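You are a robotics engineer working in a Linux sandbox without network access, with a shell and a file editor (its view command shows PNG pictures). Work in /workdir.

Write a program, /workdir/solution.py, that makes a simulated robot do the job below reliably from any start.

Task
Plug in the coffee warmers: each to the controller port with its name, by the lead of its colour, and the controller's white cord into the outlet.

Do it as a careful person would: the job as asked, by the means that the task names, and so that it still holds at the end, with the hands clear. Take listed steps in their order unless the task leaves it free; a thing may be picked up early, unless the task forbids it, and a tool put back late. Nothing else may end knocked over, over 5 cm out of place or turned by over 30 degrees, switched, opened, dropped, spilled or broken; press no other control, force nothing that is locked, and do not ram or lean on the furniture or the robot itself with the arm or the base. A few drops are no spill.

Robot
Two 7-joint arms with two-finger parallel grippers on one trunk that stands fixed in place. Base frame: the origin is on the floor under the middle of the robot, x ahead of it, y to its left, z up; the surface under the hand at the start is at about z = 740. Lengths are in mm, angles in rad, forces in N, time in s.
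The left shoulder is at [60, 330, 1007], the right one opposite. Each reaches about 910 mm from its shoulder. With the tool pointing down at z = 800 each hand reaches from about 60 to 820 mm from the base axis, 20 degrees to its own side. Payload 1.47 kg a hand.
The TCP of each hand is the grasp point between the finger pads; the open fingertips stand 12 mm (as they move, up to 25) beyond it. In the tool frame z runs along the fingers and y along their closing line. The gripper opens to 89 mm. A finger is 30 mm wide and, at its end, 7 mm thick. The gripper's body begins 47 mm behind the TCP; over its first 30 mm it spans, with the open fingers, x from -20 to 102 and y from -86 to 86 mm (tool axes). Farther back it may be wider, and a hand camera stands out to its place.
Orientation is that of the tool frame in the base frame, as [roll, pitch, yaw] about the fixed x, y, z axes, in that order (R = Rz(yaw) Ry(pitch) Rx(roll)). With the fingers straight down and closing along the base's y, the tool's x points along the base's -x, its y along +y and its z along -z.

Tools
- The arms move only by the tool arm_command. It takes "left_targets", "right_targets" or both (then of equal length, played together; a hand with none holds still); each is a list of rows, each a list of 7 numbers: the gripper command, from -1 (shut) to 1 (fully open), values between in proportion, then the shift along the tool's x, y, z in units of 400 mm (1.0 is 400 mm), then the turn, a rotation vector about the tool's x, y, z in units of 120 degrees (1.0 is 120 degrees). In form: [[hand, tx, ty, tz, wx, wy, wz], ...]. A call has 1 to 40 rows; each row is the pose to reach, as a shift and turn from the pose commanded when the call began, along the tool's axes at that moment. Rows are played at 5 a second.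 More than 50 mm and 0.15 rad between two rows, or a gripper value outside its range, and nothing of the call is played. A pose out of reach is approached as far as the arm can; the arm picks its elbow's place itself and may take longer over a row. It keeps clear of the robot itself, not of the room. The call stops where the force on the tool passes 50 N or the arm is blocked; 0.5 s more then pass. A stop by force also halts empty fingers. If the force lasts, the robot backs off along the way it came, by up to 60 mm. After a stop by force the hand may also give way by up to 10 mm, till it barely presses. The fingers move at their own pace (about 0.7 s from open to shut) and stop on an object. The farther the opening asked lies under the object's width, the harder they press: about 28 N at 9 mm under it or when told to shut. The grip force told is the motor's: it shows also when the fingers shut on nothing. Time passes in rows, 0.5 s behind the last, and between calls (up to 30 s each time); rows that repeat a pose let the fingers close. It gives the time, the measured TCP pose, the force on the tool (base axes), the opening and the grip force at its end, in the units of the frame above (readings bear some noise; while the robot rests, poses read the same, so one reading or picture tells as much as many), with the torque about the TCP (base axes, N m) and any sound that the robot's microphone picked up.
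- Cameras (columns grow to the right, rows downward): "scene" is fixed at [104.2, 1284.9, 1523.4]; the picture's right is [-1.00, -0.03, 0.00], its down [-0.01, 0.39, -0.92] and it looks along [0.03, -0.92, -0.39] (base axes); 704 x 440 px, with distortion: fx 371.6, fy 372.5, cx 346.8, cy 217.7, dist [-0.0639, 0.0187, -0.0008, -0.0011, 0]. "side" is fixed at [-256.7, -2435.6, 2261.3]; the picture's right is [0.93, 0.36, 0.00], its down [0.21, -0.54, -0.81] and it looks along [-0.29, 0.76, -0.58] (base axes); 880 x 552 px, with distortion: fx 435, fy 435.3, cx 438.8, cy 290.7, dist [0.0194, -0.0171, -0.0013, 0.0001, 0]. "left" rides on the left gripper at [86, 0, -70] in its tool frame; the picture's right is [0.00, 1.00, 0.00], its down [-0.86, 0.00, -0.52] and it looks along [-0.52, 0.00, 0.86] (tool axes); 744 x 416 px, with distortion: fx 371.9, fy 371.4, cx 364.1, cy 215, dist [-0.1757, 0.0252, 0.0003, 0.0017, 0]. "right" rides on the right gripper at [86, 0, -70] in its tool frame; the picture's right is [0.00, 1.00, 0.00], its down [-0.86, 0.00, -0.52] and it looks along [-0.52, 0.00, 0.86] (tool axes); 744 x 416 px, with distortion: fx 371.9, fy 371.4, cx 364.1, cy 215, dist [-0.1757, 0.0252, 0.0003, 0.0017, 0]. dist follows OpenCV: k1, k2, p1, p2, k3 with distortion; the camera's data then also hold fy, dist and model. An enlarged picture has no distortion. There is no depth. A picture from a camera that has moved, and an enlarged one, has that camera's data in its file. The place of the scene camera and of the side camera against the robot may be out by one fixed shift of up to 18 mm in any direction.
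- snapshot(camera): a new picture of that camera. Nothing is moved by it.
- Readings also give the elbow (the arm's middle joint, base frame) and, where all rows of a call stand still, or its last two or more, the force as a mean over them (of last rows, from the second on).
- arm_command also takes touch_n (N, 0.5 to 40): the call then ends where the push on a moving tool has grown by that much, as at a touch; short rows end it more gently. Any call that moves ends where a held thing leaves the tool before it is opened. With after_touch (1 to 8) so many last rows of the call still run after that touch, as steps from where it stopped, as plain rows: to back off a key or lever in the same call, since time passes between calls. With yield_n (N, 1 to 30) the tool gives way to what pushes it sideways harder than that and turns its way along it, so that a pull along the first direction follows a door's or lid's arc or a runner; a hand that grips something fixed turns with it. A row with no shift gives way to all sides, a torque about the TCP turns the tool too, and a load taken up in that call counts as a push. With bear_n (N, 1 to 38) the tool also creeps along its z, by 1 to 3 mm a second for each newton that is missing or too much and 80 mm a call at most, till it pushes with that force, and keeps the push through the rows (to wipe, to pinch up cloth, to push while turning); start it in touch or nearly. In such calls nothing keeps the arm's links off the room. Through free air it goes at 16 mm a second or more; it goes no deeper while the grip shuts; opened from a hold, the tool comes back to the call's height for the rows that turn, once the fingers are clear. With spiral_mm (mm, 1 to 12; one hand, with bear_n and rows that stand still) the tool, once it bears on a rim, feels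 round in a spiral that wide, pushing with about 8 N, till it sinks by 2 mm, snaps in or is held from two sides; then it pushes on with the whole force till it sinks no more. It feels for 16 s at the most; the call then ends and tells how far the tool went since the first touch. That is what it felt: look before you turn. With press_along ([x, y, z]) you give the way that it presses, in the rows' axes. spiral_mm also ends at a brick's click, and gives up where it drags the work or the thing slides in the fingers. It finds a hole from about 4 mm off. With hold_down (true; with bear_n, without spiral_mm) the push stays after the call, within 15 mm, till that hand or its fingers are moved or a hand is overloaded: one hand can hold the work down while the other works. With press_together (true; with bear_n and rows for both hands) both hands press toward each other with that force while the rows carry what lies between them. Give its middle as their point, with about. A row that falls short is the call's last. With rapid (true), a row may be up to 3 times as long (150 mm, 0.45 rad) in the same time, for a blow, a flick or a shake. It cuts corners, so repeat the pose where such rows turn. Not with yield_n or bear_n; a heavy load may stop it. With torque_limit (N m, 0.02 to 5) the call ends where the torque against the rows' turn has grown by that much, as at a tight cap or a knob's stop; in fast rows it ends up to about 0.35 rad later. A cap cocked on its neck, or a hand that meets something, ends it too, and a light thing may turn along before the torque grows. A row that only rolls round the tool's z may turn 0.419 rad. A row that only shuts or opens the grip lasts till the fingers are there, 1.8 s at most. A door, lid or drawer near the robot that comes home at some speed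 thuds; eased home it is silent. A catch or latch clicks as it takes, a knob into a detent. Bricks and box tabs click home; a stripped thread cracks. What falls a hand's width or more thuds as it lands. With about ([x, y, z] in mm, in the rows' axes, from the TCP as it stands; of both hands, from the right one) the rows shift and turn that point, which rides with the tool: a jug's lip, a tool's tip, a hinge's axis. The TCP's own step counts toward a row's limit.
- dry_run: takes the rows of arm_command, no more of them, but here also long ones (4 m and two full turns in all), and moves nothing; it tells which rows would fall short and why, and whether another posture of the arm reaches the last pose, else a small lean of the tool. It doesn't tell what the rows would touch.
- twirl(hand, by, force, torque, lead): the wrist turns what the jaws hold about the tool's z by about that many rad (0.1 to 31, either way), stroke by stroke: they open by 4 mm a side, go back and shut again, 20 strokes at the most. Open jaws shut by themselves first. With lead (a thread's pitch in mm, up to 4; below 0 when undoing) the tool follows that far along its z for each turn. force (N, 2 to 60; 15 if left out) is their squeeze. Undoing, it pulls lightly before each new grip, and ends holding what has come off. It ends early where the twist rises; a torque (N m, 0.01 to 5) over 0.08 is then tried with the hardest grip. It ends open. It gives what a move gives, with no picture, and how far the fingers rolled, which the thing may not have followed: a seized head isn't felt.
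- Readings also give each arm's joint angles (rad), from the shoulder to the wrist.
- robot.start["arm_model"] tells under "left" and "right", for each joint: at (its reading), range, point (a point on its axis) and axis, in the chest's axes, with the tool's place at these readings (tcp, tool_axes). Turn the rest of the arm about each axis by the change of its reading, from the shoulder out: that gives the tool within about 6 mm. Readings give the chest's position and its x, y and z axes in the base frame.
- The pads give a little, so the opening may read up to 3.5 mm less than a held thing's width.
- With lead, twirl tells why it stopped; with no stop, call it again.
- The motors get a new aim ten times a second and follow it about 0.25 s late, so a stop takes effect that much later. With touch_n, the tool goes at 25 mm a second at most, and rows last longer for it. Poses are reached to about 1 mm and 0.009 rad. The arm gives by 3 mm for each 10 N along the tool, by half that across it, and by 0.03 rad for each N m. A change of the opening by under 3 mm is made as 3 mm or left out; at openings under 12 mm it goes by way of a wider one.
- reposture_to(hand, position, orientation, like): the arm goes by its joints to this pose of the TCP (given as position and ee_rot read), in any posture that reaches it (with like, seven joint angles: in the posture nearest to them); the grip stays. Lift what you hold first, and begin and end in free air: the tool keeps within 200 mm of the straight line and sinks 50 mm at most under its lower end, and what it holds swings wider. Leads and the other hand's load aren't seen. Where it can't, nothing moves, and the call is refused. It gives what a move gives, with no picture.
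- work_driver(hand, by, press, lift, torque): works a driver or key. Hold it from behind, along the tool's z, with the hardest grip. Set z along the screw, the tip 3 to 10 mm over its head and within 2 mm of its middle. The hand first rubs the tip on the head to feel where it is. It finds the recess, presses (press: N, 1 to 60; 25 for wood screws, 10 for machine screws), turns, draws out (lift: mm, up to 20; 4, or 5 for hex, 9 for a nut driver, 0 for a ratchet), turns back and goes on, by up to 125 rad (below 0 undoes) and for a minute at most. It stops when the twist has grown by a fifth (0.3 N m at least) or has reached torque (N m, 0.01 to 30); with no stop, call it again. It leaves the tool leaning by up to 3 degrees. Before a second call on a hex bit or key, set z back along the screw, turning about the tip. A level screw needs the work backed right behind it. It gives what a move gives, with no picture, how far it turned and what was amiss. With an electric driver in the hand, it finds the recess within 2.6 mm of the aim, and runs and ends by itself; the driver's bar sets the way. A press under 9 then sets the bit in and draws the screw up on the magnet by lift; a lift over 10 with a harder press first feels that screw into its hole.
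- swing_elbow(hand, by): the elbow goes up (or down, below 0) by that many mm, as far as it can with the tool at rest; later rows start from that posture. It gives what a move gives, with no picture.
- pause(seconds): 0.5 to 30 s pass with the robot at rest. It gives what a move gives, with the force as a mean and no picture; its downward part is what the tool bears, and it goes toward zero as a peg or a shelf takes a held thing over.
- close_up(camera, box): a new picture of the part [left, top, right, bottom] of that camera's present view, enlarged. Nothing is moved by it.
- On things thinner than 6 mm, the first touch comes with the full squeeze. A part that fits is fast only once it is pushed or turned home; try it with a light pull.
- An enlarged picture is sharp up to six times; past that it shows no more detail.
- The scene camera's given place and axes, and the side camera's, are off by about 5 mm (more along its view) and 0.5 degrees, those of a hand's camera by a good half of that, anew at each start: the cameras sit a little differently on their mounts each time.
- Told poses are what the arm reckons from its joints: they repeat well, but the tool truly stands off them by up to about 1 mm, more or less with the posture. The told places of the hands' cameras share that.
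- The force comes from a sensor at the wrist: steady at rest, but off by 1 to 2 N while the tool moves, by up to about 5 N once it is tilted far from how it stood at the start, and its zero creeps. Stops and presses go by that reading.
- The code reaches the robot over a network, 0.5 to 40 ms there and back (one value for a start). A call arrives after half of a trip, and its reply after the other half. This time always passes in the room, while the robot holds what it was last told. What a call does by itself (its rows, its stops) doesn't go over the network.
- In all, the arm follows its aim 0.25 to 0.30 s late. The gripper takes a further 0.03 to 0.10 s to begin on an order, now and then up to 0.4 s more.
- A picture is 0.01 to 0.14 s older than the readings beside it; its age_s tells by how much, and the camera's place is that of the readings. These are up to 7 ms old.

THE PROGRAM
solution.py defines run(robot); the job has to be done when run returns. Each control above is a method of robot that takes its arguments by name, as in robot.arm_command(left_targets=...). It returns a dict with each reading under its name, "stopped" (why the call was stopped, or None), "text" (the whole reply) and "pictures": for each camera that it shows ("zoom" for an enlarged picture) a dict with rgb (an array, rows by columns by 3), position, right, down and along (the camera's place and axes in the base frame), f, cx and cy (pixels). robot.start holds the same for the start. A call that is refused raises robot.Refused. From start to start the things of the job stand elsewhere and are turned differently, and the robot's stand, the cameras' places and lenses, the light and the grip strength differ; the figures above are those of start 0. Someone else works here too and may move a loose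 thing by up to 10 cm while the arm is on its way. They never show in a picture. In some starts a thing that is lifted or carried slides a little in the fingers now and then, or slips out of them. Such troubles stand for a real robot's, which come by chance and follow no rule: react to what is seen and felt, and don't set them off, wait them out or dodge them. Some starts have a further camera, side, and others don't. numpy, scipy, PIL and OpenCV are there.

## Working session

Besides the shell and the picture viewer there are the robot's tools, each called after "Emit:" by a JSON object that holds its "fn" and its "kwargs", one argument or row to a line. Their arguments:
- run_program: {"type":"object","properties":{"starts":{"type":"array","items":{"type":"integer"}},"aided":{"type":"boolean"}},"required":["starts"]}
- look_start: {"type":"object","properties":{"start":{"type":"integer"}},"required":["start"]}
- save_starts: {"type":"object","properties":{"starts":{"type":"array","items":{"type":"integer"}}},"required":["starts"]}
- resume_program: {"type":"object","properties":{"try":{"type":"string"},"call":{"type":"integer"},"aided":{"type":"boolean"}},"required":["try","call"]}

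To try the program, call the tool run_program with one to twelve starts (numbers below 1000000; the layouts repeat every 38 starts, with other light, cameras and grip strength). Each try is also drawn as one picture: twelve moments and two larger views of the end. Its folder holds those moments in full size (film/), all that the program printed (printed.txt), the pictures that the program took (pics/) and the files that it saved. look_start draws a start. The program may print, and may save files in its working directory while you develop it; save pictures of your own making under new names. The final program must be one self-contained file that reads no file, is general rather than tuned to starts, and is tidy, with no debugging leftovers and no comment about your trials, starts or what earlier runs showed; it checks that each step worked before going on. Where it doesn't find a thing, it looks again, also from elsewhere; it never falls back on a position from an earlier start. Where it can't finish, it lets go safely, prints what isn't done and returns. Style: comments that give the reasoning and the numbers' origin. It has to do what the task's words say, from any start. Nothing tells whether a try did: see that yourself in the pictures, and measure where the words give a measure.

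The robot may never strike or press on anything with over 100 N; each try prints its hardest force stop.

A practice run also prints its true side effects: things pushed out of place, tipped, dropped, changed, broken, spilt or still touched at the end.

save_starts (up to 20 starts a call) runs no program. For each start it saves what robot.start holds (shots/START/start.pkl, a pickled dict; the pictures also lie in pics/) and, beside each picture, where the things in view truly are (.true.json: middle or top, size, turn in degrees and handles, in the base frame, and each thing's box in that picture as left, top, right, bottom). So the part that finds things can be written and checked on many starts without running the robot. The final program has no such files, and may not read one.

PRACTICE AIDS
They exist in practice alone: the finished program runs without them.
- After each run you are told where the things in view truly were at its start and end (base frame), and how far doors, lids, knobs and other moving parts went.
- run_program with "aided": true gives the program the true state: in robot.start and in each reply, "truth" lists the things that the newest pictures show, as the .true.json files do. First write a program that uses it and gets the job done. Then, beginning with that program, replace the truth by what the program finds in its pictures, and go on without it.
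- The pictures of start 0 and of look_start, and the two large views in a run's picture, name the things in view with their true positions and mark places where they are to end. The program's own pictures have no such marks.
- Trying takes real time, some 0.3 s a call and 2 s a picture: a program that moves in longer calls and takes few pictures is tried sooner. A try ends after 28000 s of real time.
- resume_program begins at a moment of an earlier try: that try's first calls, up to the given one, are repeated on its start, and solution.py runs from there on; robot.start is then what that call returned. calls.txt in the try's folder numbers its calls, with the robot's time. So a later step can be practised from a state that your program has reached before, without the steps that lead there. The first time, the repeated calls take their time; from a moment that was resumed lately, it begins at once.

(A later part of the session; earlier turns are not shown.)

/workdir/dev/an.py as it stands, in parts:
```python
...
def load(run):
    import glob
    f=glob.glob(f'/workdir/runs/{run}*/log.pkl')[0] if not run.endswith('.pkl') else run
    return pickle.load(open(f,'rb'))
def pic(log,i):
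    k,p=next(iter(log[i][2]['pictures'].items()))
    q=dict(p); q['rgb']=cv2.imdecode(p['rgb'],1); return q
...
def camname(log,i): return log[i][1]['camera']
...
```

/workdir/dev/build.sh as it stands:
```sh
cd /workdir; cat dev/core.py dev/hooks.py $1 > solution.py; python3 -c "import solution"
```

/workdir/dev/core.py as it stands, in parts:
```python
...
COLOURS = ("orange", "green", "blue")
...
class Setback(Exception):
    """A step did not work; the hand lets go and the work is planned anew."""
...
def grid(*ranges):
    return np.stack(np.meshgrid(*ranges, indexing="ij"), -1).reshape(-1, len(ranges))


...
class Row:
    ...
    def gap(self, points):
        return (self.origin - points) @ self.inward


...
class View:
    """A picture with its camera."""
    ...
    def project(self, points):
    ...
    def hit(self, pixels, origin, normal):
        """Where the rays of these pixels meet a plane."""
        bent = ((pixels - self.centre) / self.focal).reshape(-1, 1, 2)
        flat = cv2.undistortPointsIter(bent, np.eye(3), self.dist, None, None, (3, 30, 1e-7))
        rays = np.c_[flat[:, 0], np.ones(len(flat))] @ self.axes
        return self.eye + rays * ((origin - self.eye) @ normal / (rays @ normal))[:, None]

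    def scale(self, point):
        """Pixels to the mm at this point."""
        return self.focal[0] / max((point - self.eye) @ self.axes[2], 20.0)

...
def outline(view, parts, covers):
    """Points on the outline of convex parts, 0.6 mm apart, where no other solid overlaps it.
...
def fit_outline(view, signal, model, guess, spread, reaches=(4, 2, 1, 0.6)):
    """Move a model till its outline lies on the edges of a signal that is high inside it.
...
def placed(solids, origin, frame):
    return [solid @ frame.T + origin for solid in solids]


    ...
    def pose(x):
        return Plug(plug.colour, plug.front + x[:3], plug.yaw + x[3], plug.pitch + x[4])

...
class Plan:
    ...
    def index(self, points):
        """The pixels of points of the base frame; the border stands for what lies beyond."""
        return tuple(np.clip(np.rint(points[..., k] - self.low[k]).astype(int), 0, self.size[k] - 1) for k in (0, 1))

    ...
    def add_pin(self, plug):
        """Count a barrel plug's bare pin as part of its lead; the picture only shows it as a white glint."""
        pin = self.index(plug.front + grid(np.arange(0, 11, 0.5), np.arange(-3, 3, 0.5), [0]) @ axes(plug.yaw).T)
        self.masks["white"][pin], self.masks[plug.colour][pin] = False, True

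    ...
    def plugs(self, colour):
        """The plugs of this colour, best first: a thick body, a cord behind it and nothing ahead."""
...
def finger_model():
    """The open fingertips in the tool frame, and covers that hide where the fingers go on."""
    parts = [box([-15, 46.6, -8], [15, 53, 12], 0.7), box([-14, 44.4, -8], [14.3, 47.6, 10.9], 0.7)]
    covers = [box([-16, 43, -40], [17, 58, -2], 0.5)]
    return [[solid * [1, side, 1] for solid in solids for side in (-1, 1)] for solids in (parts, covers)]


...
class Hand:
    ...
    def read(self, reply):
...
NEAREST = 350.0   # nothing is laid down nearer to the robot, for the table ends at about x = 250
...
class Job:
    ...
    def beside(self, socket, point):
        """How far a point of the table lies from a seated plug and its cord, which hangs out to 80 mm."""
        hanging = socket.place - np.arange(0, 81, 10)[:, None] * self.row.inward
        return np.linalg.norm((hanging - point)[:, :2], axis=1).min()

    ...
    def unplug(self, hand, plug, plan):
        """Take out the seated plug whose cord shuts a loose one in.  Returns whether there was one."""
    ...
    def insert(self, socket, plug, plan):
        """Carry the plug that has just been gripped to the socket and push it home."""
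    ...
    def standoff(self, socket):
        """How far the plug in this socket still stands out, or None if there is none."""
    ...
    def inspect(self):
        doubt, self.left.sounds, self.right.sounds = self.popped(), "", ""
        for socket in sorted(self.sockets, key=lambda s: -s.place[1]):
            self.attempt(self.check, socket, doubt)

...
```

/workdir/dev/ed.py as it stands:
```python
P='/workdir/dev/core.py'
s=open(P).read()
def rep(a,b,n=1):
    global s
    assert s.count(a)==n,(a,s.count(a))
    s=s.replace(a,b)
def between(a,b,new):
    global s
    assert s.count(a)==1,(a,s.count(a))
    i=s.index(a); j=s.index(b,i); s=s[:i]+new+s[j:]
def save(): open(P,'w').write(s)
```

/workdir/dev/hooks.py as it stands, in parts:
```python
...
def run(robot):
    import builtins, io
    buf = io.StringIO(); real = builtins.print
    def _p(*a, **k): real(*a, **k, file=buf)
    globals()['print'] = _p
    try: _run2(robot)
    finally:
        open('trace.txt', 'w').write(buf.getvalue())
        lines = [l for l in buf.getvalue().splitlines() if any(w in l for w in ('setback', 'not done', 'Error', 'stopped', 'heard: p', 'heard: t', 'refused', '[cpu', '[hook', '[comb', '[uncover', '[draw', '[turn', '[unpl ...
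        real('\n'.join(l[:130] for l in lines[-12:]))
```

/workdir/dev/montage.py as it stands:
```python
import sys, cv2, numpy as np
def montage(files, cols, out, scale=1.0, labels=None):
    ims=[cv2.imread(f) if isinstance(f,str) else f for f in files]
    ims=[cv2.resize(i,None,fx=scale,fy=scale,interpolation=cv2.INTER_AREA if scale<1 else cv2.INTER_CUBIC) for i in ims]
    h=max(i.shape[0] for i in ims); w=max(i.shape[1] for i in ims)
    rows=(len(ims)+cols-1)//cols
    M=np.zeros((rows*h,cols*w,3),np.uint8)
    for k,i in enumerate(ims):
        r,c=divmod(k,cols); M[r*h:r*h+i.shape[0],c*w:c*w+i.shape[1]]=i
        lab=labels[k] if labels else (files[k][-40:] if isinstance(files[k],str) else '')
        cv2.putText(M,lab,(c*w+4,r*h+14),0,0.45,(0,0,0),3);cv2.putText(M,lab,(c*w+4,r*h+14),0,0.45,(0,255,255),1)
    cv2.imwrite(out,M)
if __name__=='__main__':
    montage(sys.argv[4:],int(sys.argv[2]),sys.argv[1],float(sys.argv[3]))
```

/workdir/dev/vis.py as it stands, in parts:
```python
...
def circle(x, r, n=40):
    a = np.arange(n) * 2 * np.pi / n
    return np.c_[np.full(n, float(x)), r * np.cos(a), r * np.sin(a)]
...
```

View /workdir/view/b.png

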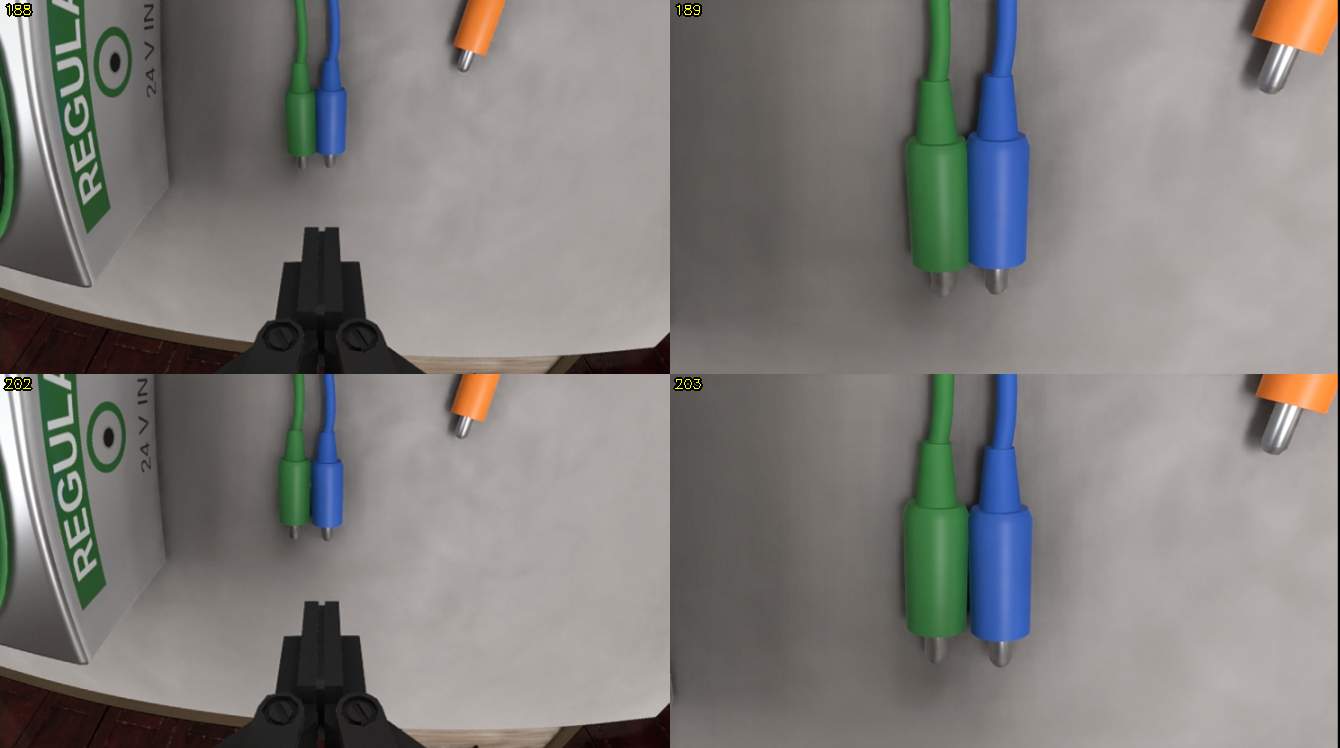

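```bash
cd /workdir && cat > /tmp/e5.py <<'EOF'
import sys; sys.path.insert(0,'/workdir/dev')
import ed
from ed import rep, between, save
rep('''        """Count a barrel plug's bare pin as part of its lead; the picture only shows it as a white glint."""
        pin = self.index(plug.front + grid(np.arange(0, 11, 0.5),''', '''        """Count a barrel plug's bare pin, and 3 mm beyond, as part of its lead; the picture only shows a glint."""
        pin = self.index(plug.front + grid(np.arange(0, 12.5, 0.5),''')
rep('''            raise Setback("the plug is no longer there")
''', '''            raise Setback("the plug is no longer there")
        for neighbour in [p for colour in COLOURS if colour != plug.colour for p in near.plugs(colour)]:
            near.add_pin(neighbour)
''')
between('''PLUG_ROOM = 56.0''', '''class Job:''', '''PLUG_ROOM = 56.0  # the knuckles let a leaning hand pick up a plug that lies this far from the devices, along them
CORD_ROOM = 75.0  # the same for an upright hand, which a cord needs
FARTHEST = 310.0  # nothing is laid down farther from them: the table ends at some 430 mm, and a cord needs room
PLAIN = 0.22      # least edge strength of a plug that is really there; it usually shows about twice that
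PATIENCE = 5      # steps spent on one socket before the others go first
MOST_TRIES = 16   # steps spent on one socket before it is given up


''')
rep('''        score -= 0.5 * np.maximum(110 - self.row.gap(body).min(1), 0) + np.maximum(NEAREST - body[..., 0].min(1), 0)
''', '''        gaps = self.row.gap(body)
        score -= 0.5 * np.maximum(110 - gaps.min(1), 0) + np.maximum(gaps.max(1) - FARTHEST, 0)
''')
rep('''        goal[0] = max(goal[0], NEAREST)
''', '''        goal += max(self.row.gap(goal) - FARTHEST, 0) * self.row.inward
''')
between('''    def unplug(self, hand, plug, plan):''', '''        socket.standoff = self.standoff(socket)
        if not socket.filled:
            raise Setback(f"the plug has''', '''    def unplug(self, device, plug, plan):
        """Take out this device's seated plug whose cord shuts a loose one in.  Returns whether there was one."""
        seated = [s for s in self.sockets
                  if s.filled and s.device == device and s.tries < PATIENCE and self.beside(s, plug.grip) < 60]
        if not seated:
            return False
        socket = min(seated, key=lambda s: self.beside(s, plug.grip))
        hand = socket.hand
''')
rep("partial(self.unplug, hand, plug, plan)", "partial(self.unplug, socket.device, plug, plan)")
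rep('''        return socket.tries // PATIENCE, not cramped, way is None, not tangled, covered // 15, combing, side * socket.place[1]
''', '''        return (socket.tries // PATIENCE, not cramped, way is None, not tangled, covered // 15, combing,
                side * socket.place[1])
''')
rep('''        print(f"{socket}: {plug.colour} plug at {np.round(plug.front[:2])}, heading {plug.yaw:.0f}")
''', '')
rep('''        except (Setback, self.robot.Refused) as setback:
''', '''        except (Setback, self.robot.Refused, ValueError) as setback:  # the last from a fit with nothing to go on
''')
save()
EOF
python /tmp/e5.py; sed -n 1290,1430p dev/core.py; awk 'length>120' dev/core.py; python - <<'EOF'
import ast,re,collections
src=open('/workdir/dev/core.py').read(); t=ast.parse(src)
names=[n.name for n in ast.walk(t) if isinstance(n,(ast.FunctionDef,ast.ClassDef))]+[x.id for n in t.body if isinstance(n,ast.Assign) for tg in n.targets for x in ast.walk(tg) if isinstance(x,ast.Name)]
print([n for n in names if len(re.findall(r'\b'+n+r'\b',src))<2])
for f in ast.walk(t):
    if isinstance(f,ast.FunctionDef):
        st={x.id for x in ast.walk(f) if isinstance(x,ast.Name) and isinstance(x.ctx,ast.Store)}|{a.arg for a in f.args.args}
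        ld={x.id for x in ast.walk(f) if isinstance(x,ast.Name) and isinstance(x.ctx,ast.Load)}
        u=st-ld-{'_','self'}
        if u: print(f.name,u)
EOF
```

```text
        mouth, angles = self.aim(socket, np.array([-back, 0, TIPS - kind.width / 2 - 2]), 0)
        position = mouth + (kind.pins - socket.standoff - 3 * astride) * self.row.inward
        hand.opening = kind.width + 14
        hand.move(position + 40 * Z, angles)
        hand.settle(position, angles)
        hand.grip(kind.neck + 1 if astride else 0)
        return mouth, angles

    def check(self, socket, doubt):
        """See whether this socket has its plug, and push it on while it is not home, or once if in doubt.

        A plug that was held askew jams, and goes in when it is gripped anew in line with the
        socket.  One that slides in the grip is pushed by its shoulder, which takes no friction.
        """
        socket.standoff = self.standoff(socket)
        for astride in (False, True, False):
            if socket.filled and (doubt or not socket.home):
                self.push_home(socket, *self.take_seated(socket, astride))
                socket.hand.shift(-2 * astride * self.row.inward)
                self.let_go(socket.hand)
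                socket.standoff, doubt = self.standoff(socket), False

    # The order of work

    def rank(self, socket, plugs, plan):
        """Sorts the sockets so that no loose plug ends up under a lead that is plugged in.

        First come the plugs that have to be swept out from the devices.  Of those
        that can be picked up, next are the ones that lie against another loose
        lead, which would drag them along; then those whose cord will cover no other
        plug: it leaves its socket within a fan, between straight out and 45 degrees
        toward its other end, till it is back where it lay.  What has often failed comes last.
        """
        plug, side = plugs[socket], self.side_of(socket)
        way = next(self.ways_in(socket.hand, plug, plan, self.turn_for(socket.hand, plug)), None)
        cramped = way is None and self.row.gap(plug.grip) < CORD_ROOM
        tangled = plan.in_the_way(plug.colour, plug.grip, plug.yaw, plug.kind.width, plug.kind.width - 2)
        tangled &= {p.colour for p in plugs.values()}
        far = max(self.row.gap(plug.front), 150) + 40
        covered = 0
        for grip in (p.grip for p in plugs.values() if p is not plug):
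            aside, out = side * (socket.place[1] - grip[1]), self.row.gap(grip)
            covered = max(covered, min(aside + 40, out + 10 - aside, far - out))
        combing = 0 if way is None else round(np.linalg.norm(way[0] - plug.grip))
        return (socket.tries // PATIENCE, not cramped, way is None, not tangled, covered // 15, combing,
                side * socket.place[1])

    def turn_for(self, hand, plug):
        """0 if the wrist can follow this plug, else 180."""
        return 180 * (hand.wrist_yaw(plug.grip, plug.yaw) is None)

    def take(self, socket, plug, plan):
        """Plug a plug in, or at least turn it round for that.  Returns whether it could be picked up."""
        hand = socket.hand
        if self.turn_for(hand, plug):
            return self.turn_round(hand, plug, plan)
        plug = self.pick_up(hand, plug, plan)
        if plug is None:
            return False
        self.insert(socket, plug, plan)
        self.check(socket, doubt=not socket.snapped)
        return True

    def work_on(self, sockets):
        """One step toward filling one of these sockets, which all belong to one hand."""
        found = self.search(sockets)
        if found is None:
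            self.uncover(min(sockets, key=lambda s: s.tries))
            return
        socket, plugs, plan = found
        hand, plug = socket.hand, plugs[socket]
        socket.tries += 1
        socket.stuck = socket.stuck + 1 if np.linalg.norm(plug.front - socket.seen) < 5 else 0
        socket.seen = plug.front
        # Pulling at a lead may drag the others into a tangle, so it is the last resort; the outermost goes first.
        spots = [plug.grip] + [p.grip for p in plugs.values() if p is not plug]
        close = plan.in_the_way(plug.colour, plug.grip, plug.yaw, plug.kind.width, plug.kind.opening + 8)
        leads = sorted((p for p in plugs.values() if p is plug or p.colour in close),
                       key=lambda p: -self.row.gap(min((hold[0] for hold in plan.holds(p)),
                                                       key=lambda point: np.linalg.norm(point - plug.grip))))
        steps = [partial(self.take, socket, plug, plan), partial(self.hook, hand, plug, plan)]
        steps += [partial(self.draw_out, hand, p, spots, plan) for p in leads]
        steps += [partial(self.unplug, socket.device, plug, plan)]
        # The first step that can be taken is taken; when two have changed nothing, the others get their turn.
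        first = max(socket.stuck - 1, 0) % len(steps)
        if not any(step() for step in steps[first:] + steps[:first]):
            raise Setback(f"the {plug.colour} plug cannot be got at")

    def release(self, hand):
        """Put down whatever the hand still holds; by the devices that may be a plug in its socket."""
        if hand.opening == 0 and hand.width > 1:
            if self.row.gap(hand.position) > 50:
                hand.shift((self.table + TIPS - hand.position[2]) * Z, step=4, touch_n=4)
            self.let_go(hand)

    def attempt(self, step, *arguments):
        """Take a step; after a setback both hands let go.  Returns whether it went through."""
        try:
            step(*arguments)
            return True
        except (Setback, self.robot.Refused, ValueError) as setback:  # the last from a fit with nothing to go on
            print(f"setback: {setback}")
            for hand in (self.left, self.right):
                self.release(hand)
            return False

    def empty(self):
        """The sockets to serve next: those of the first device that has any left."""
        for device in ("controller", "warmer", "outlet"):
            if sockets := [s for s in self.sockets if s.device == device and not s.filled and s.tries < MOST_TRIES]:
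                return sockets
        return []

    def fill(self):
        # The bound also ends a run of setbacks that no socket is charged with.
        for _ in range(4 * MOST_TRIES):
            if sockets := self.empty():
                self.attempt(self.work_on, sockets)

    def popped(self):
        """Whether a plug was heard to come out: a later step may have pulled at its cord."""
        return "pop" in self.left.sounds + self.right.sounds

    def inspect(self):
        doubt, self.left.sounds, self.right.sounds = self.popped(), "", ""
        for socket in sorted(self.sockets, key=lambda s: -s.place[1]):
            self.attempt(self.check, socket, doubt)

    def run(self):
        if self.attempt(self.survey) or self.attempt(self.survey):
            self.fill()
            if self.popped():
                self.inspect()
                self.fill()
            if not self.attempt(self.find_outlet):
                self.attempt(self.find_outlet)
            for _ in range(3):
                self.fill()
                self.inspect()
                if not self.empty():
                    break
['__str__', 'hit']
```

```bash
cd /workdir && cat > /tmp/e6.py <<'EOF'
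import sys; sys.path.insert(0,'/workdir/dev')
import ed
from ed import rep, between, save
between('''    def hit(self, pixels, origin, normal):''', '''    def scale(self, point):''', '')
rep('''    def inspect(self):
''', '''    def inspect(self):
        """Look at every socket once more."""
''')
rep('''# Pulling at a lead may drag the others into a tangle, so it is the last resort; the outermost goes first.''', '''# Pulling at a lead may drag the others into a tangle, so it comes late; the outermost lead goes first.''')
save()
EOF
python /tmp/e6.py; grep -n "\.hit(" dev/*.py | grep -v core_ | head -3; cat dev/inject.py; echo ------; cat dev/inject2.py; echo ------; cat dev/inject3.py; grep -l "inject\|\[drop" runs/*/trace.txt | head -20
```

```text
dev/m1.py:12:print('green port', c.hit((1209-744,234),0,722))
dev/m1.py:13:print('ctl top', tri([(z,(742,263)),(c,(1015-744,317))]), c.hit((1100-744,319),0,722), c.hit((1100-744,190),0,722))
dev/m1.py:14:print('warmer top', w1.hit((338,1116-834),0,722), w1.hit((338,1019-834),0,722),w1.hit((226,1116-834),0,722),w1.hit((450,1116-834),0,722))

# dev-only fault injection: open the fingers on the way
_rng = np.random.default_rng(int(_tm.time()))
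_dropped = {}
_ins = Job.insert
def _insert(s, socket, plug, plan):
    n = _dropped[socket] = _dropped.get(socket, 0) + 1
    hand = socket.hand
    if n <= (3 if socket.kind is MAINS else 1):
        when = _rng.choice([2, 3, 3, 4]); count = [0]; mv = hand.move
        def move(position, angles=None, step=35.0):
            count[0] += 1
            if count[0] < when: return mv(position, angles, step)
            share = _rng.uniform(0.4, 1.0); a = hand.angles if angles is None else np.array(angles, float)
            mv(hand.position + share * (position - hand.position), hand.angles + share * (a - hand.angles), step)
            print(f'    [inject {_n()}] drop in move {when} at', np.round(hand.position))
            hand.grip(socket.kind.width + 6); hand.grip(0)
            print('      truth', [(t['name'], t['centre'], t['yaw'], t['tilt']) for t in _STATE.get('truth', []) if 'plug' in t['name'] and socket.colour in t['name']])
            raise Setback('injected drop')
        hand.move = move
        try: return _ins(s, socket, plug, plan)
        finally: del hand.move
    return _ins(s, socket, plug, plan)
Job.insert = _insert
------

# dev-only fault injection: plugs left pointing the wrong way, plugs pulled out again
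_rng = np.random.default_rng(int(_tm.time()))
_seen = {}
_ins = Job.insert
def _insert(s, socket, plug, plan):
    hand = socket.hand
    if hand not in _seen and socket.kind is BARREL:
        _seen[hand] = 1
        s.lift(hand, 30); yaw = heading(hand.position - hand.shoulder) - 20 * hand.side
        s.lay_down(hand, np.array([min(hand.position[0], s.row.origin[0] - 150), hand.position[1] - 60 * hand.side, 0]), (yaw, 0, 0))
        plan = s.overview(hand, hand.position[1]); plug = s.confirm(hand, s.plug_for(socket, plan))
        if s.pick_up(hand, plug, flipped=True):
            s.lift(hand, 30); turn = -hand.side * _rng.uniform(80, 150)
            s.lay_down(hand, hand.position - 50 * hand.side * Y, (hand.angles[0] + turn, 0, 0))
        raise Setback('injected turn')
    return _ins(s, socket, plug, plan)
Job.insert = _insert
_fill = Job.fill
def _fill2(s):
    _fill(s)
    if 'pulled' in _seen: return
    _seen['pulled'] = 1
    for dev, far in zip(_rng.permutation(['controller', 'warmer']), (6, 25)):
        k = _rng.choice([k for k in s.sockets if k.device == dev]); hand = k.hand; s.make_way(hand)
        mouth, angles = s.aim(k, np.array([-23., 0, 18]), 0); p = mouth + 9.5 * X
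        hand.travel(p + 40 * Z, angles, 24); hand.settle(p, angles); hand.grip(0)
        hand.shift(-(far + 5) * X, step=2); print(f'    [inject {_n()}] pulled {k} by', np.round(p - hand.position, 1)); s.let_go(hand)
Job.fill = _fill2
------
# dev-only fault injection: the right camera overexposed
_G = {}
_ga = _Proxy.__getattr__
def _ga2(s, name):
    if name not in ('snapshot', 'close_up'): return _ga(s, name)
    f = getattr(s._r, name)
    def call(**kw):
        r = f(**kw)
        if kw['camera'] == 'right':
            if not _G:
                target = (250, 272)[int(s.start['left_position'][0]) % 2]
                _G['g'] = target / np.median(s.start['pictures']['right']['rgb'][:120, 250:500]); print('[hook gain]', target, _G)
            for p in r['pictures'].values(): p['rgb'] = np.clip(p['rgb'] * _G['g'], 0, 255).astype(np.uint8)
        _LOG.append((name, kw, _pack(r)))
        if r.get('truth'): _STATE['truth'] = r['truth']
        return r
    return call
_Proxy.__getattr__ = _ga2
runs/015_start38/trace.txt
runs/015_start39/trace.txt
runs/015_start41/trace.txt
runs/015_start47/trace.txt
runs/016_start43/trace.txt
runs/016_start46/trace.txt
runs/016_start48/trace.txt
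runs/016_start77/trace.txt
```

```bash
cd /workdir && sed -e 's/if n <= (3 if socket.kind is MAINS else 1):/if n == 1 and _rng.random() < 0.55:/' -e '/      truth/d' dev/inject.py > dev/inject4.py && sed -i "s/'\[turn', '\[unplug'/'[turn', '[inject', '[unplug'/; s/lines\[-12:\]/lines[-22:]/" dev/hooks.py && cp dev/core.py dev/core_036.py && sh dev/build.sh dev/inject4.py
```

```text
(no output)
```

Emit:
{"fn": "run_program", "kwargs": {
  "starts": [164,170,158,156,159,169,122,127]
}}

```text
start 164: the program ran to its end; ended at 741 s after 525 calls; force stops 0; side effects: none; picture: runs/036_start164/film.png
truly, at the start (base frame, mm): green lead middle [571.0, 25.0, 743.0]; green plug middle [575.0, 336.0, 746.0], turned 180.0 degrees; green plug middle [564.0, -287.0, 746.0], turned -173.0 degrees; orange lead middle [543.0, 104.0, 743.0]; orange plug middle [557.0, 418.0, 746.0], turned -12.0 degrees; orange plug middle [534.0, -210.0, 746.0], turned 179.0 degrees; blue lead middle [656.0, 63.0, 743.0]; blue plug middle [676.0, 374.0, 746.0], turned -11.0 degrees; blue plug middle [638.0, -248.0, 746.0], turned 180.0 degrees; white mains cord middle [626.0, -383.0, 746.0]; white mains plug middle [608.0, -464.0, 754.0], turned -90.0 degrees
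truly, at the end (base frame, mm): green lead middle [593.0, 62.0, 769.0]; green plug middle [685.0, 325.0, 780.0], turned 14.0 degrees; green plug middle [685.0, -142.0, 780.0], turned 117.0 degrees; orange lead middle [594.0, -23.0, 765.0]; orange plug middle [685.0, 165.0, 780.0], turned -53.0 degrees; orange plug middle [685.0, -277.0, 780.0], turned -114.0 degrees; blue lead middle [579.0, -22.0, 758.0]; blue plug middle [685.0, 5.0, 780.0], turned -71.0 degrees; blue plug middle [685.0, -210.0, 779.0], turned -171.0 degrees; white mains cord middle [649.0, -364.0, 770.0]; white mains plug middle [688.0, -425.0, 809.0], turned -90.0 degrees
    [inject 96] drop in move 3 at [ 618. -228.  821.]
setback: injected drop
    [hook 185] blue 
    [comb 211] orange [10. -0.] open 19.0
    [inject 222] drop in move 3 at [612. 205. 821.]
setback: injected drop
    [comb 239] orange [49.  0.] open 0
setback: the fingers shut to 0.0 mm on the orange plug
    [comb 259] green [50.  0.] open 0
    [inject 266] drop in move 2 at [557. 225. 812.]
setback: injected drop
    [comb 283] orange [49. -8.] open 0
setback: the fingers shut to 0.0 mm on the orange plug
    [comb 303] orange [50.  8.] open 0
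    [inject 349] drop in move 2 at [604. 299. 811.]
setback: injected drop
    [inject 455] drop in move 3 at [ 604. -444.  819.]
setback: injected drop
all seven plugs are in
[cpu] 24 pics 96

start 170: the program ran to its end; ended at 676 s after 497 calls; force stops 0; side effects: none; picture: runs/036_start170/film.png
truly, at the start (base frame, mm): green lead middle [614.0, 239.0, 743.0]; green plug middle [666.0, 549.0, 746.0], turned 170.0 degrees; green plug middle [587.0, -75.0, 746.0], turned 156.0 degrees; orange lead middle [537.0, 305.0, 743.0]; orange plug middle [579.0, 618.0, 746.0], turned -23.0 degrees; orange plug middle [497.0, -9.0, 746.0], turned 175.0 degrees; blue lead middle [637.0, 239.0, 743.0]; blue plug middle [632.0, 549.0, 746.0], turned 179.0 degrees; blue plug middle [635.0, -73.0, 746.0], turned -178.0 degrees; white mains cord middle [630.0, -167.0, 746.0]; white mains plug middle [625.0, -233.0, 754.0], turned -90.0 degrees; red knob middle [535.0, -435.0, 754.0], turned -90.0 degrees; catch pan middle [647.0, -375.0, 751.0], turned -90.0 degrees
truly, at the end (base frame, mm): green lead middle [572.0, 283.0, 756.0]; green plug middle [685.0, 525.0, 780.0], turned 115.0 degrees; green plug middle [684.0, 58.0, 780.0], turned -95.0 degrees; orange lead middle [563.0, 151.0, 757.0]; orange plug middle [685.0, 365.0, 780.0], turned 57.0 degrees; orange plug middle [685.0, -78.0, 780.0], turned -137.0 degrees; blue lead middle [564.0, 150.0, 754.0]; blue plug middle [685.0, 205.0, 780.0], turned -49.0 degrees; blue plug middle [685.0, -10.0, 780.0], turned -166.0 degrees; white mains cord middle [649.0, -167.0, 769.0]; white mains plug middle [687.0, -225.0, 809.0], turned -90.0 degrees; red knob middle [535.0, -435.0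, 754.0], turned -90.0 degrees; black chute middle [555.0, -515.0, 759.0], turned -90.0 degrees; catch pan middle [647.0, -375.0, 751.0], turned -90.0 degrees; wheel housing middle [655.0, -515.0, 760.0], turned -90.0 degrees
    [inject 100] drop in move 3 at [618. -42. 821.]
setback: injected drop
    [hook 189] green 
    [comb 212] blue [50. -0.] open 0
    [inject 220] drop in move 3 at [620. 300. 819.]
setback: injected drop
    [hook 227] green 
    [inject 292] drop in move 2 at [559. 457. 814.]
setback: injected drop
    [inject 353] drop in move 2 at [615. 536. 812.]
setback: injected drop
    [inject 424] drop in move 3 at [ 613. -229.  820.]
setback: injected drop
all seven plugs are in
[cpu] 22 pics 91

start 158: the program ran to its end; ended at 29 s after 28 calls; force stops 0; side effects: none; picture: runs/036_start158/film.png
truly, at the start (base frame, mm): green lead middle [462.0, 86.0, 743.0]; green plug middle [521.0, 394.0, 746.0], turned -13.0 degrees; green plug middle [403.0, -223.0, 746.0], turned 174.0 degrees; orange lead middle [552.0, 253.0, 744.0]; orange plug middle [517.0, 570.0, 746.0], turned 53.0 degrees; orange plug middle [597.0, -56.0, 746.0], turned 85.0 degrees; blue lead middle [573.0, 153.0, 743.0]; blue plug middle [563.0, 466.0, 746.0], turned 122.0 degrees; blue plug middle [594.0, -156.0, 746.0], turned 168.0 degrees; white mains cord middle [580.0, -246.0, 746.0]; white mains plug middle [574.0, -292.0, 754.0], turned -85.0 degrees
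truly, at the end (base frame, mm): green lead middle [462.0, 86.0, 743.0]; green plug middle [521.0, 394.0, 746.0], turned -13.0 degrees; green plug middle [403.0, -223.0, 746.0], turned 174.0 degrees; orange lead middle [552.0, 253.0, 744.0]; orange plug middle [517.0, 570.0, 746.0], turned 53.0 degrees; orange plug middle [597.0, -56.0, 746.0], turned 85.0 degrees; blue lead middle [573.0, 153.0, 743.0]; blue plug middle [563.0, 466.0, 746.0], turned 122.0 degrees; blue plug middle [594.0, -156.0, 746.0], turned 168.0 degrees; white mains cord middle [580.0, -246.0, 746.0]; white mains plug middle [574.0, -292.0, 754.0], turned -85.0 degrees; red knob middle [485.0, -535.0, 754.0], turned -90.0 degrees; catch pan middle [597.0, -475.0, 751.0], turned -90.0 degrees; black chute middle [505.0, -615.0, 759.0], turned -90.0 degrees
setback: the right camera does not show its fingers
setback: the right camera does not show its fingers
not done: the ports, the outlet
[cpu] 1 pics 12

start 156: the program ran to its end; ended at 543 s after 408 calls; force stops 0; side effects: none; picture: runs/036_start156/film.png
truly, at the start (base frame, mm): green lead middle [503.0, 92.0, 743.0]; green plug middle [559.0, 401.0, 746.0], turned -12.0 degrees; green plug middle [449.0, -217.0, 746.0], turned 174.0 degrees; orange lead middle [636.0, 274.0, 743.0]; orange plug middle [613.0, 586.0, 746.0], turned -1.0 degrees; orange plug middle [661.0, -37.0, 746.0], turned -13.0 degrees; blue lead middle [617.0, 125.0, 744.0]; blue plug middle [607.0, 435.0, 747.0], turned -2.0 degrees; blue plug middle [631.0, -186.0, 746.0], turned 180.0 degrees; white mains cord middle [621.0, -271.0, 746.0]; white mains plug middle [588.0, -344.0, 754.0], turned -91.0 degrees
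truly, at the end (base frame, mm): green lead middle [570.0, 190.0, 757.0]; green plug middle [685.0, 425.0, 780.0], turned 12.0 degrees; green plug middle [685.0, -42.0, 780.0], turned -113.0 degrees; orange lead middle [563.0, 43.0, 755.0]; orange plug middle [685.0, 265.0, 780.0], turned -30.0 degrees; orange plug middle [685.0, -178.0, 780.0], turned 151.0 degrees; blue lead middle [552.0, 48.0, 753.0]; blue plug middle [685.0, 105.0, 780.0], turned -45.0 degrees; blue plug middle [685.0, -110.0, 780.0], turned -153.0 degrees; white mains cord middle [650.0, -262.0, 769.0]; white mains plug middle [687.0, -325.0, 809.0], turned -90.0 degrees; red knob middle [535.0, -535.0, 754.0], turned -90.0 degrees; catch pan middle [648.0, -475.0, 751.0], turned -90.0 degrees
    [hook 48] orange 
    [comb 196] blue [40. -0.] open 19.0
    [inject 241] drop in move 3 at [618. 312. 820.]
setback: injected drop
all seven plugs are in
[cpu] 19 pics 73

start 159: the program ran to its end; ended at 681 s after 495 calls; force stops 0; side effects: none; picture: runs/036_start159/film.png
truly, at the start (base frame, mm): green lead middle [672.0, 183.0, 743.0]; green plug middle [681.0, 497.0, 746.0], turned -4.0 degrees; green plug middle [663.0, -131.0, 746.0], turned -177.0 degrees; orange lead middle [572.0, 174.0, 743.0]; orange plug middle [613.0, 487.0, 746.0], turned -22.0 degrees; orange plug middle [532.0, -139.0, 746.0], turned 172.0 degrees; blue lead middle [577.0, 61.0, 743.0]; blue plug middle [589.0, 374.0, 746.0], turned 176.0 degrees; blue plug middle [507.0, -244.0, 746.0], turned 130.0 degrees; white mains cord middle [635.0, -298.0, 746.0]; white mains plug middle [639.0, -360.0, 754.0], turned -96.0 degrees
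truly, at the end (base frame, mm): green lead middle [605.0, 154.0, 755.0]; green plug middle [685.0, 375.0, 780.0], turned 15.0 degrees; green plug middle [685.0, -92.0, 780.0], turned -152.0 degrees; orange lead middle [566.0, -5.0, 754.0]; orange plug middle [685.0, 215.0, 780.0], turned 72.0 degrees; orange plug middle [685.0, -228.0, 780.0], turned -116.0 degrees; blue lead middle [615.0, -22.0, 755.0]; blue plug middle [685.0, 55.0, 780.0], turned -62.0 degrees; blue plug middle [685.0, -160.0, 780.0], turned -113.0 degrees; white mains cord middle [649.0, -318.0, 769.0]; white mains plug middle [688.0, -375.0, 809.0], turned -90.0 degrees; red knob middle [535.0, -585.0, 754.0], turned -90.0 degrees
    [hook 48] green 
    [draw_out 68] orange 
    [inject 106] drop in move 3 at [ 619. -106.  821.]
setback: injected drop
    [inject 165] drop in move 3 at [ 578. -170.  820.]
setback: injected drop
    [hook 254] green 
    [comb 281] blue [45.  0.] open 19.0
    [comb 327] orange [45. -0.] open 19.0
    [inject 335] drop in move 3 at [616. 243. 820.]
setback: injected drop
all seven plugs are in
[cpu] 23 pics 88

start 169: the program ran to its end; ended at 736 s after 532 calls; force stops 0; side effects: none; picture: runs/036_start169/film.png
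truly, at the start (base frame, mm): green lead middle [630.0, 241.0, 743.0]; green plug middle [640.0, 555.0, 746.0], turned 92.0 degrees; green plug middle [665.0, -71.0, 746.0], turned 126.0 degrees; orange lead middle [471.0, 111.0, 743.0]; orange plug middle [430.0, 424.0, 746.0], turned -8.0 degrees; orange plug middle [513.0, -202.0, 746.0], turned -170.0 degrees; blue lead middle [640.0, 126.0, 743.0]; blue plug middle [653.0, 438.0, 746.0], turned -11.0 degrees; blue plug middle [629.0, -185.0, 746.0], turned -179.0 degrees; white mains cord middle [631.0, -254.0, 746.0]; white mains plug middle [627.0, -313.0, 754.0], turned -91.0 degrees
truly, at the end (base frame, mm): green lead middle [570.0, 180.0, 755.0]; green plug middle [684.0, 425.0, 780.0], turned -23.0 degrees; green plug middle [685.0, -42.0, 780.0], turned -168.0 degrees; orange lead middle [561.0, 43.0, 758.0]; orange plug middle [685.0, 265.0, 780.0], turned -59.0 degrees; orange plug middle [685.0, -178.0, 780.0], turned 161.0 degrees; blue lead middle [555.0, 49.0, 754.0]; blue plug middle [685.0, 105.0, 780.0], turned -14.0 degrees; blue plug middle [685.0, -110.0, 780.0], turned 160.0 degrees; white mains cord middle [649.0, -268.0, 770.0]; white mains plug middle [688.0, -325.0, 809.0], turned -90.0 degrees; red knob middle [535.0, -535.0, 754.0], turned -90.0 degrees; catch pan middle [648.0, -475.0, 751.0], turned -90.0 degrees
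    [hook 48] green 
    [comb 74] green [50. 12.] open 0
    [inject 83] drop in move 4 at [634. -42. 811.]
setback: injected drop
    [inject 149] drop in move 3 at [ 622. -118.  820.]
setback: injected drop
    [hook 234] blue 
    [draw_out 253] green 
    [inject 329] drop in move 3 at [560. 294. 820.]
setback: injected drop
    [inject 388] drop in move 2 at [555. 478. 811.]
setback: injected drop
    [inject 456] drop in move 2 at [ 616. -313.  815.]
setback: injected drop
all seven plugs are in
[cpu] 23 pics 96

start 122: the program ran to its end; ended at 491 s after 380 calls; force stops 0; side effects: none; picture: runs/036_start122/film.png
truly, at the start (base frame, mm): green lead middle [464.0, -17.0, 743.0]; green plug middle [449.0, 297.0, 746.0], turned 0.0 degrees; green plug middle [479.0, -330.0, 746.0], turned -173.0 degrees; orange lead middle [515.0, -18.0, 743.0]; orange plug middle [483.0, 296.0, 746.0], turned -8.0 degrees; orange plug middle [548.0, -332.0, 747.0], turned -83.0 degrees; blue lead middle [592.0, 84.0, 743.0]; blue plug middle [597.0, 396.0, 746.0], turned -9.0 degrees; blue plug middle [589.0, -228.0, 746.0], turned -178.0 degrees; white mains cord middle [631.0, -311.0, 746.0]; white mains plug middle [631.0, -367.0, 754.0], turned -93.0 degrees
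truly, at the end (base frame, mm): green lead middle [570.0, 139.0, 755.0]; green plug middle [685.0, 375.0, 780.0], turned 7.0 degrees; green plug middle [685.0, -92.0, 780.0], turned -177.0 degrees; orange lead middle [557.0, -10.0, 755.0]; orange plug middle [685.0, 215.0, 780.0], turned -72.0 degrees; orange plug middle [685.0, -228.0, 780.0], turned -150.0 degrees; blue lead middle [556.0, 2.0, 753.0]; blue plug middle [685.0, 55.0, 780.0], turned -58.0 degrees; blue plug middle [685.0, -160.0, 780.0], turned 175.0 degrees; white mains cord middle [648.0, -324.0, 770.0]; white mains plug middle [687.0, -375.0, 809.0], turned -90.0 degrees; red knob middle [535.0, -585.0, 754.0], turned -90.0 degrees
    [inject 221] drop in move 3 at [548. 254. 820.]
setback: injected drop
all seven plugs are in
[cpu] 18 pics 71

start 127: the program ran to its end; ended at 577 s after 433 calls; force stops 0; side effects: none; picture: runs/036_start127/film.png
truly, at the start (base frame, mm): green lead middle [516.0, 94.0, 743.0]; green plug middle [517.0, 408.0, 746.0], turned -2.0 degrees; green plug middle [517.0, -219.0, 746.0], turned -175.0 degrees; orange lead middle [405.0, 35.0, 743.0]; orange plug middle [403.0, 351.0, 746.0], turned -15.0 degrees; orange plug middle [408.0, -280.0, 746.0], turned -177.0 degrees; blue lead middle [588.0, 106.0, 743.0]; blue plug middle [599.0, 417.0, 746.0], turned -10.0 degrees; blue plug middle [578.0, -206.0, 746.0], turned -179.0 degrees; white mains cord middle [568.0, -316.0, 746.0]; white mains plug middle [523.0, -384.0, 754.0], turned -91.0 degrees
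truly, at the end (base frame, mm): green lead middle [522.0, 131.0, 755.0]; green plug middle [635.0, 375.0, 780.0], turned -27.0 degrees; green plug middle [635.0, -92.0, 780.0], turned -164.0 degrees; orange lead middle [507.0, -4.0, 756.0]; orange plug middle [635.0, 215.0, 780.0], turned -82.0 degrees; orange plug middle [635.0, -228.0, 780.0], turned -144.0 degrees; blue lead middle [510.0, 12.0, 754.0]; blue plug middle [635.0, 55.0, 780.0], turned 89.0 degrees; blue plug middle [635.0, -160.0, 779.0], turned -164.0 degrees; white mains cord middle [600.0, -309.0, 770.0]; white mains plug middle [637.0, -375.0, 809.0], turned -90.0 degrees; red knob middle [485.0, -585.0, 754.0], turned -90.0 degrees; catch pan middle [598.0, -525.0, 751.0], turned -90.0 degrees
    [inject 59] drop in move 3 at [ 545. -150.  820.]
setback: injected drop
    [comb 77] blue [15.  0.] open 19.0
    [inject 85] drop in move 3 at [ 569. -174.  821.]
setback: injected drop
    [inject 273] drop in move 3 at [523. 240. 820.]
setback: injected drop
all seven plugs are in
[cpu] 19 pics 78
```

```bash
cd /workdir && cat runs/036_start158/calls.txt | tr '\n' ';' | cut -c1-900; echo; cat dev/pl.py; ls runs/036_start158/pics | head -20
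```

```text
1 3.8 s reposture_to;2 4.7 s arm_command;3 4.8 s snapshot;4 8.8 s reposture_to;5 9.8 s arm_command;6 9.8 s snapshot;7 11.0 s reposture_to;8 12.0 s arm_command;9 12.0 s snapshot;10 13.6 s reposture_to;11 14.6 s arm_command;12 14.6 s snapshot;13 15.6 s reposture_to;14 16.5 s arm_command;15 16.6 s snapshot;16 17.6 s reposture_to;17 18.6 s arm_command;18 18.6 s snapshot;19 19.8 s reposture_to;20 20.8 s arm_command;21 20.8 s snapshot;22 23.1 s reposture_to;23 24.1 s arm_command;24 24.1 s snapshot;25 25.5 s reposture_to;26 26.5 s arm_command;27 27.8 s reposture_to;28 28.8 s arm_command;

from an import *
def state(run,i):
    import glob
    S=pickle.load(open(glob.glob(f'/workdir/runs/{run}*/states.pkl')[0],'rb')); k=max([k for k in S if k<=i] or [min(S)]); return S[k]
def view_of(L,st,i,f=None):
    n=camname(L,i); P,R=pose(L,i,n); p=pic(L,i)
    if f: p['rgb']=f(p['rgb'])
    return View(p,R@np.array(st['hands'][n]['camera_shift']),st['hands'][n]['gains']),P
def row_of(st): return Row(np.array(st['row'][0]),st['row'][1])
def plan_img(plan,cols=COLOURS+('white',)):
    im=np.full(plan.masks['white'].shape+(3,),90,np.uint8)
    for c,col in (('clutter',(0,0,0)),('white',(255,255,255)),('orange',(0,140,255)),('green',(0,200,0)),('blue',(255,80,0))): im[plan.masks[c]]=col
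    for c in cols:
        for k,p in enumerate(plan.plugs(c)):
            a,b=[tuple(np.int32((q-plan.low)[1::-1])) for q in (p.point(-30),p.point(25))]
            cv2.arrowedLine(im,a,b,(0,0,255) if k<2 else (255,0,255),1,tipLength=0.2)
    return im
000_left.json
000_left.png
000_right.json
000_right.png
000_scene.json
000_scene.png
000_side.json
000_side.png
003_left.json
003_left.png
007_right.json
007_right.png
010_right.json
010_right.png
014_right.json
014_right.png
017_left.json
017_left.png
020_right.json
020_right.png
```

```bash
cd /workdir && cat dev/an.py | head -40; cat > dev/t12.py <<'EOF'
from pl import *
import core
run=sys.argv[1]; L=load(run); ims=[];lab=[]
for i in map(int,sys.argv[2:]):
    n=camname(L,i); P,R=pose(L,i,n); view=View(pic(L,i),np.zeros(3),np.ones(3)); bright=view.rgb.max(2)
    fingers=finger_model()
    model=lambda x:[placed(s,P-R@x,R) for s in fingers]
    x,met=fit_outline(view,-bright,model,np.zeros(3),[5]*3,(8,5,2,1,1))
    print(i,n,np.round(x,1),round(met,2))
    im=cv2.resize(cv2.cvtColor(pic(L,i)['rgb'],cv2.COLOR_RGB2BGR),None,fx=2,fy=2)
    for xx,col in ((np.zeros(3),(255,0,0)),(x,(0,0,255))):
        parts,covers=model(xx); a,b,sh,nr=outline(view,parts,covers); c=view.project(np.concatenate(parts)); px=c[a]+(c[b]-c[a])*sh[:,None]
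        for p in px: cv2.circle(im,tuple(np.int32(p*2+0.5)),1,col,-1)
    ims.append(im[300:]); lab.append(f'{i} {met:.2f}')
montage(ims,1,'/workdir/view/b.png',0.9,lab)
EOF
dev/py dev/t12.py 036_start158 3 6 9 12
```

```text
import sys, pickle, cv2, numpy as np
sys.path.insert(0,'/workdir/dev')
from core import *
import core
from montage import montage
np.set_printoptions(suppress=True, precision=2, linewidth=200)
def load(run):
    import glob
    f=glob.glob(f'/workdir/runs/{run}*/log.pkl')[0] if not run.endswith('.pkl') else run
    return pickle.load(open(f,'rb'))
def pic(log,i):
    k,p=next(iter(log[i][2]['pictures'].items()))
    q=dict(p); q['rgb']=cv2.imdecode(p['rgb'],1); return q
def pose(log,i,name):
    while f'{name}_position' not in log[i][2]: i-=1
    r=log[i][2]
    return np.array(r[f'{name}_position'],float), Rotation.from_euler('xyz',r[f'{name}_ee_rot']).as_matrix()
def camname(log,i): return log[i][1]['camera']
def bgr(view): return cv2.cvtColor(np.clip(view.rgb,0,255).astype(np.uint8),cv2.COLOR_RGB2BGR)
def draw(im,view,solids,col=(0,0,255)):
    for s in solids:
        h=cv2.convexHull(view.project(s).astype(np.float32))
        cv2.polylines(im,[np.int32(h*16)],True,col,1,cv2.LINE_AA,4)
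def drawplug(im,view,p,col=(0,0,255)):
    draw(im,view,placed(p.kind.parts,p.front,axes(p.yaw,p.pitch)),col)
def truths(log,i,colour):
    return [t for t in log[i][2].get('truth',[]) if 'plug' in t['name'] and colour in t['name']]
def show(log,ids,out,cols=3,scale=1.0):
    montage([cv2.cvtColor(pic(log,i)['rgb'],cv2.COLOR_RGB2BGR) for i in ids],cols,'/workdir/view/'+out,scale,[str(i) for i in ids])
3 left [ 1.2  2.5 -7. ] 1.0
6 right [-2.6  2.9  3.4] 0.73
9 right [-2.7  2.7  3.6] 0.73
12 right [-2.5  3.5  4.1] 0.65
```

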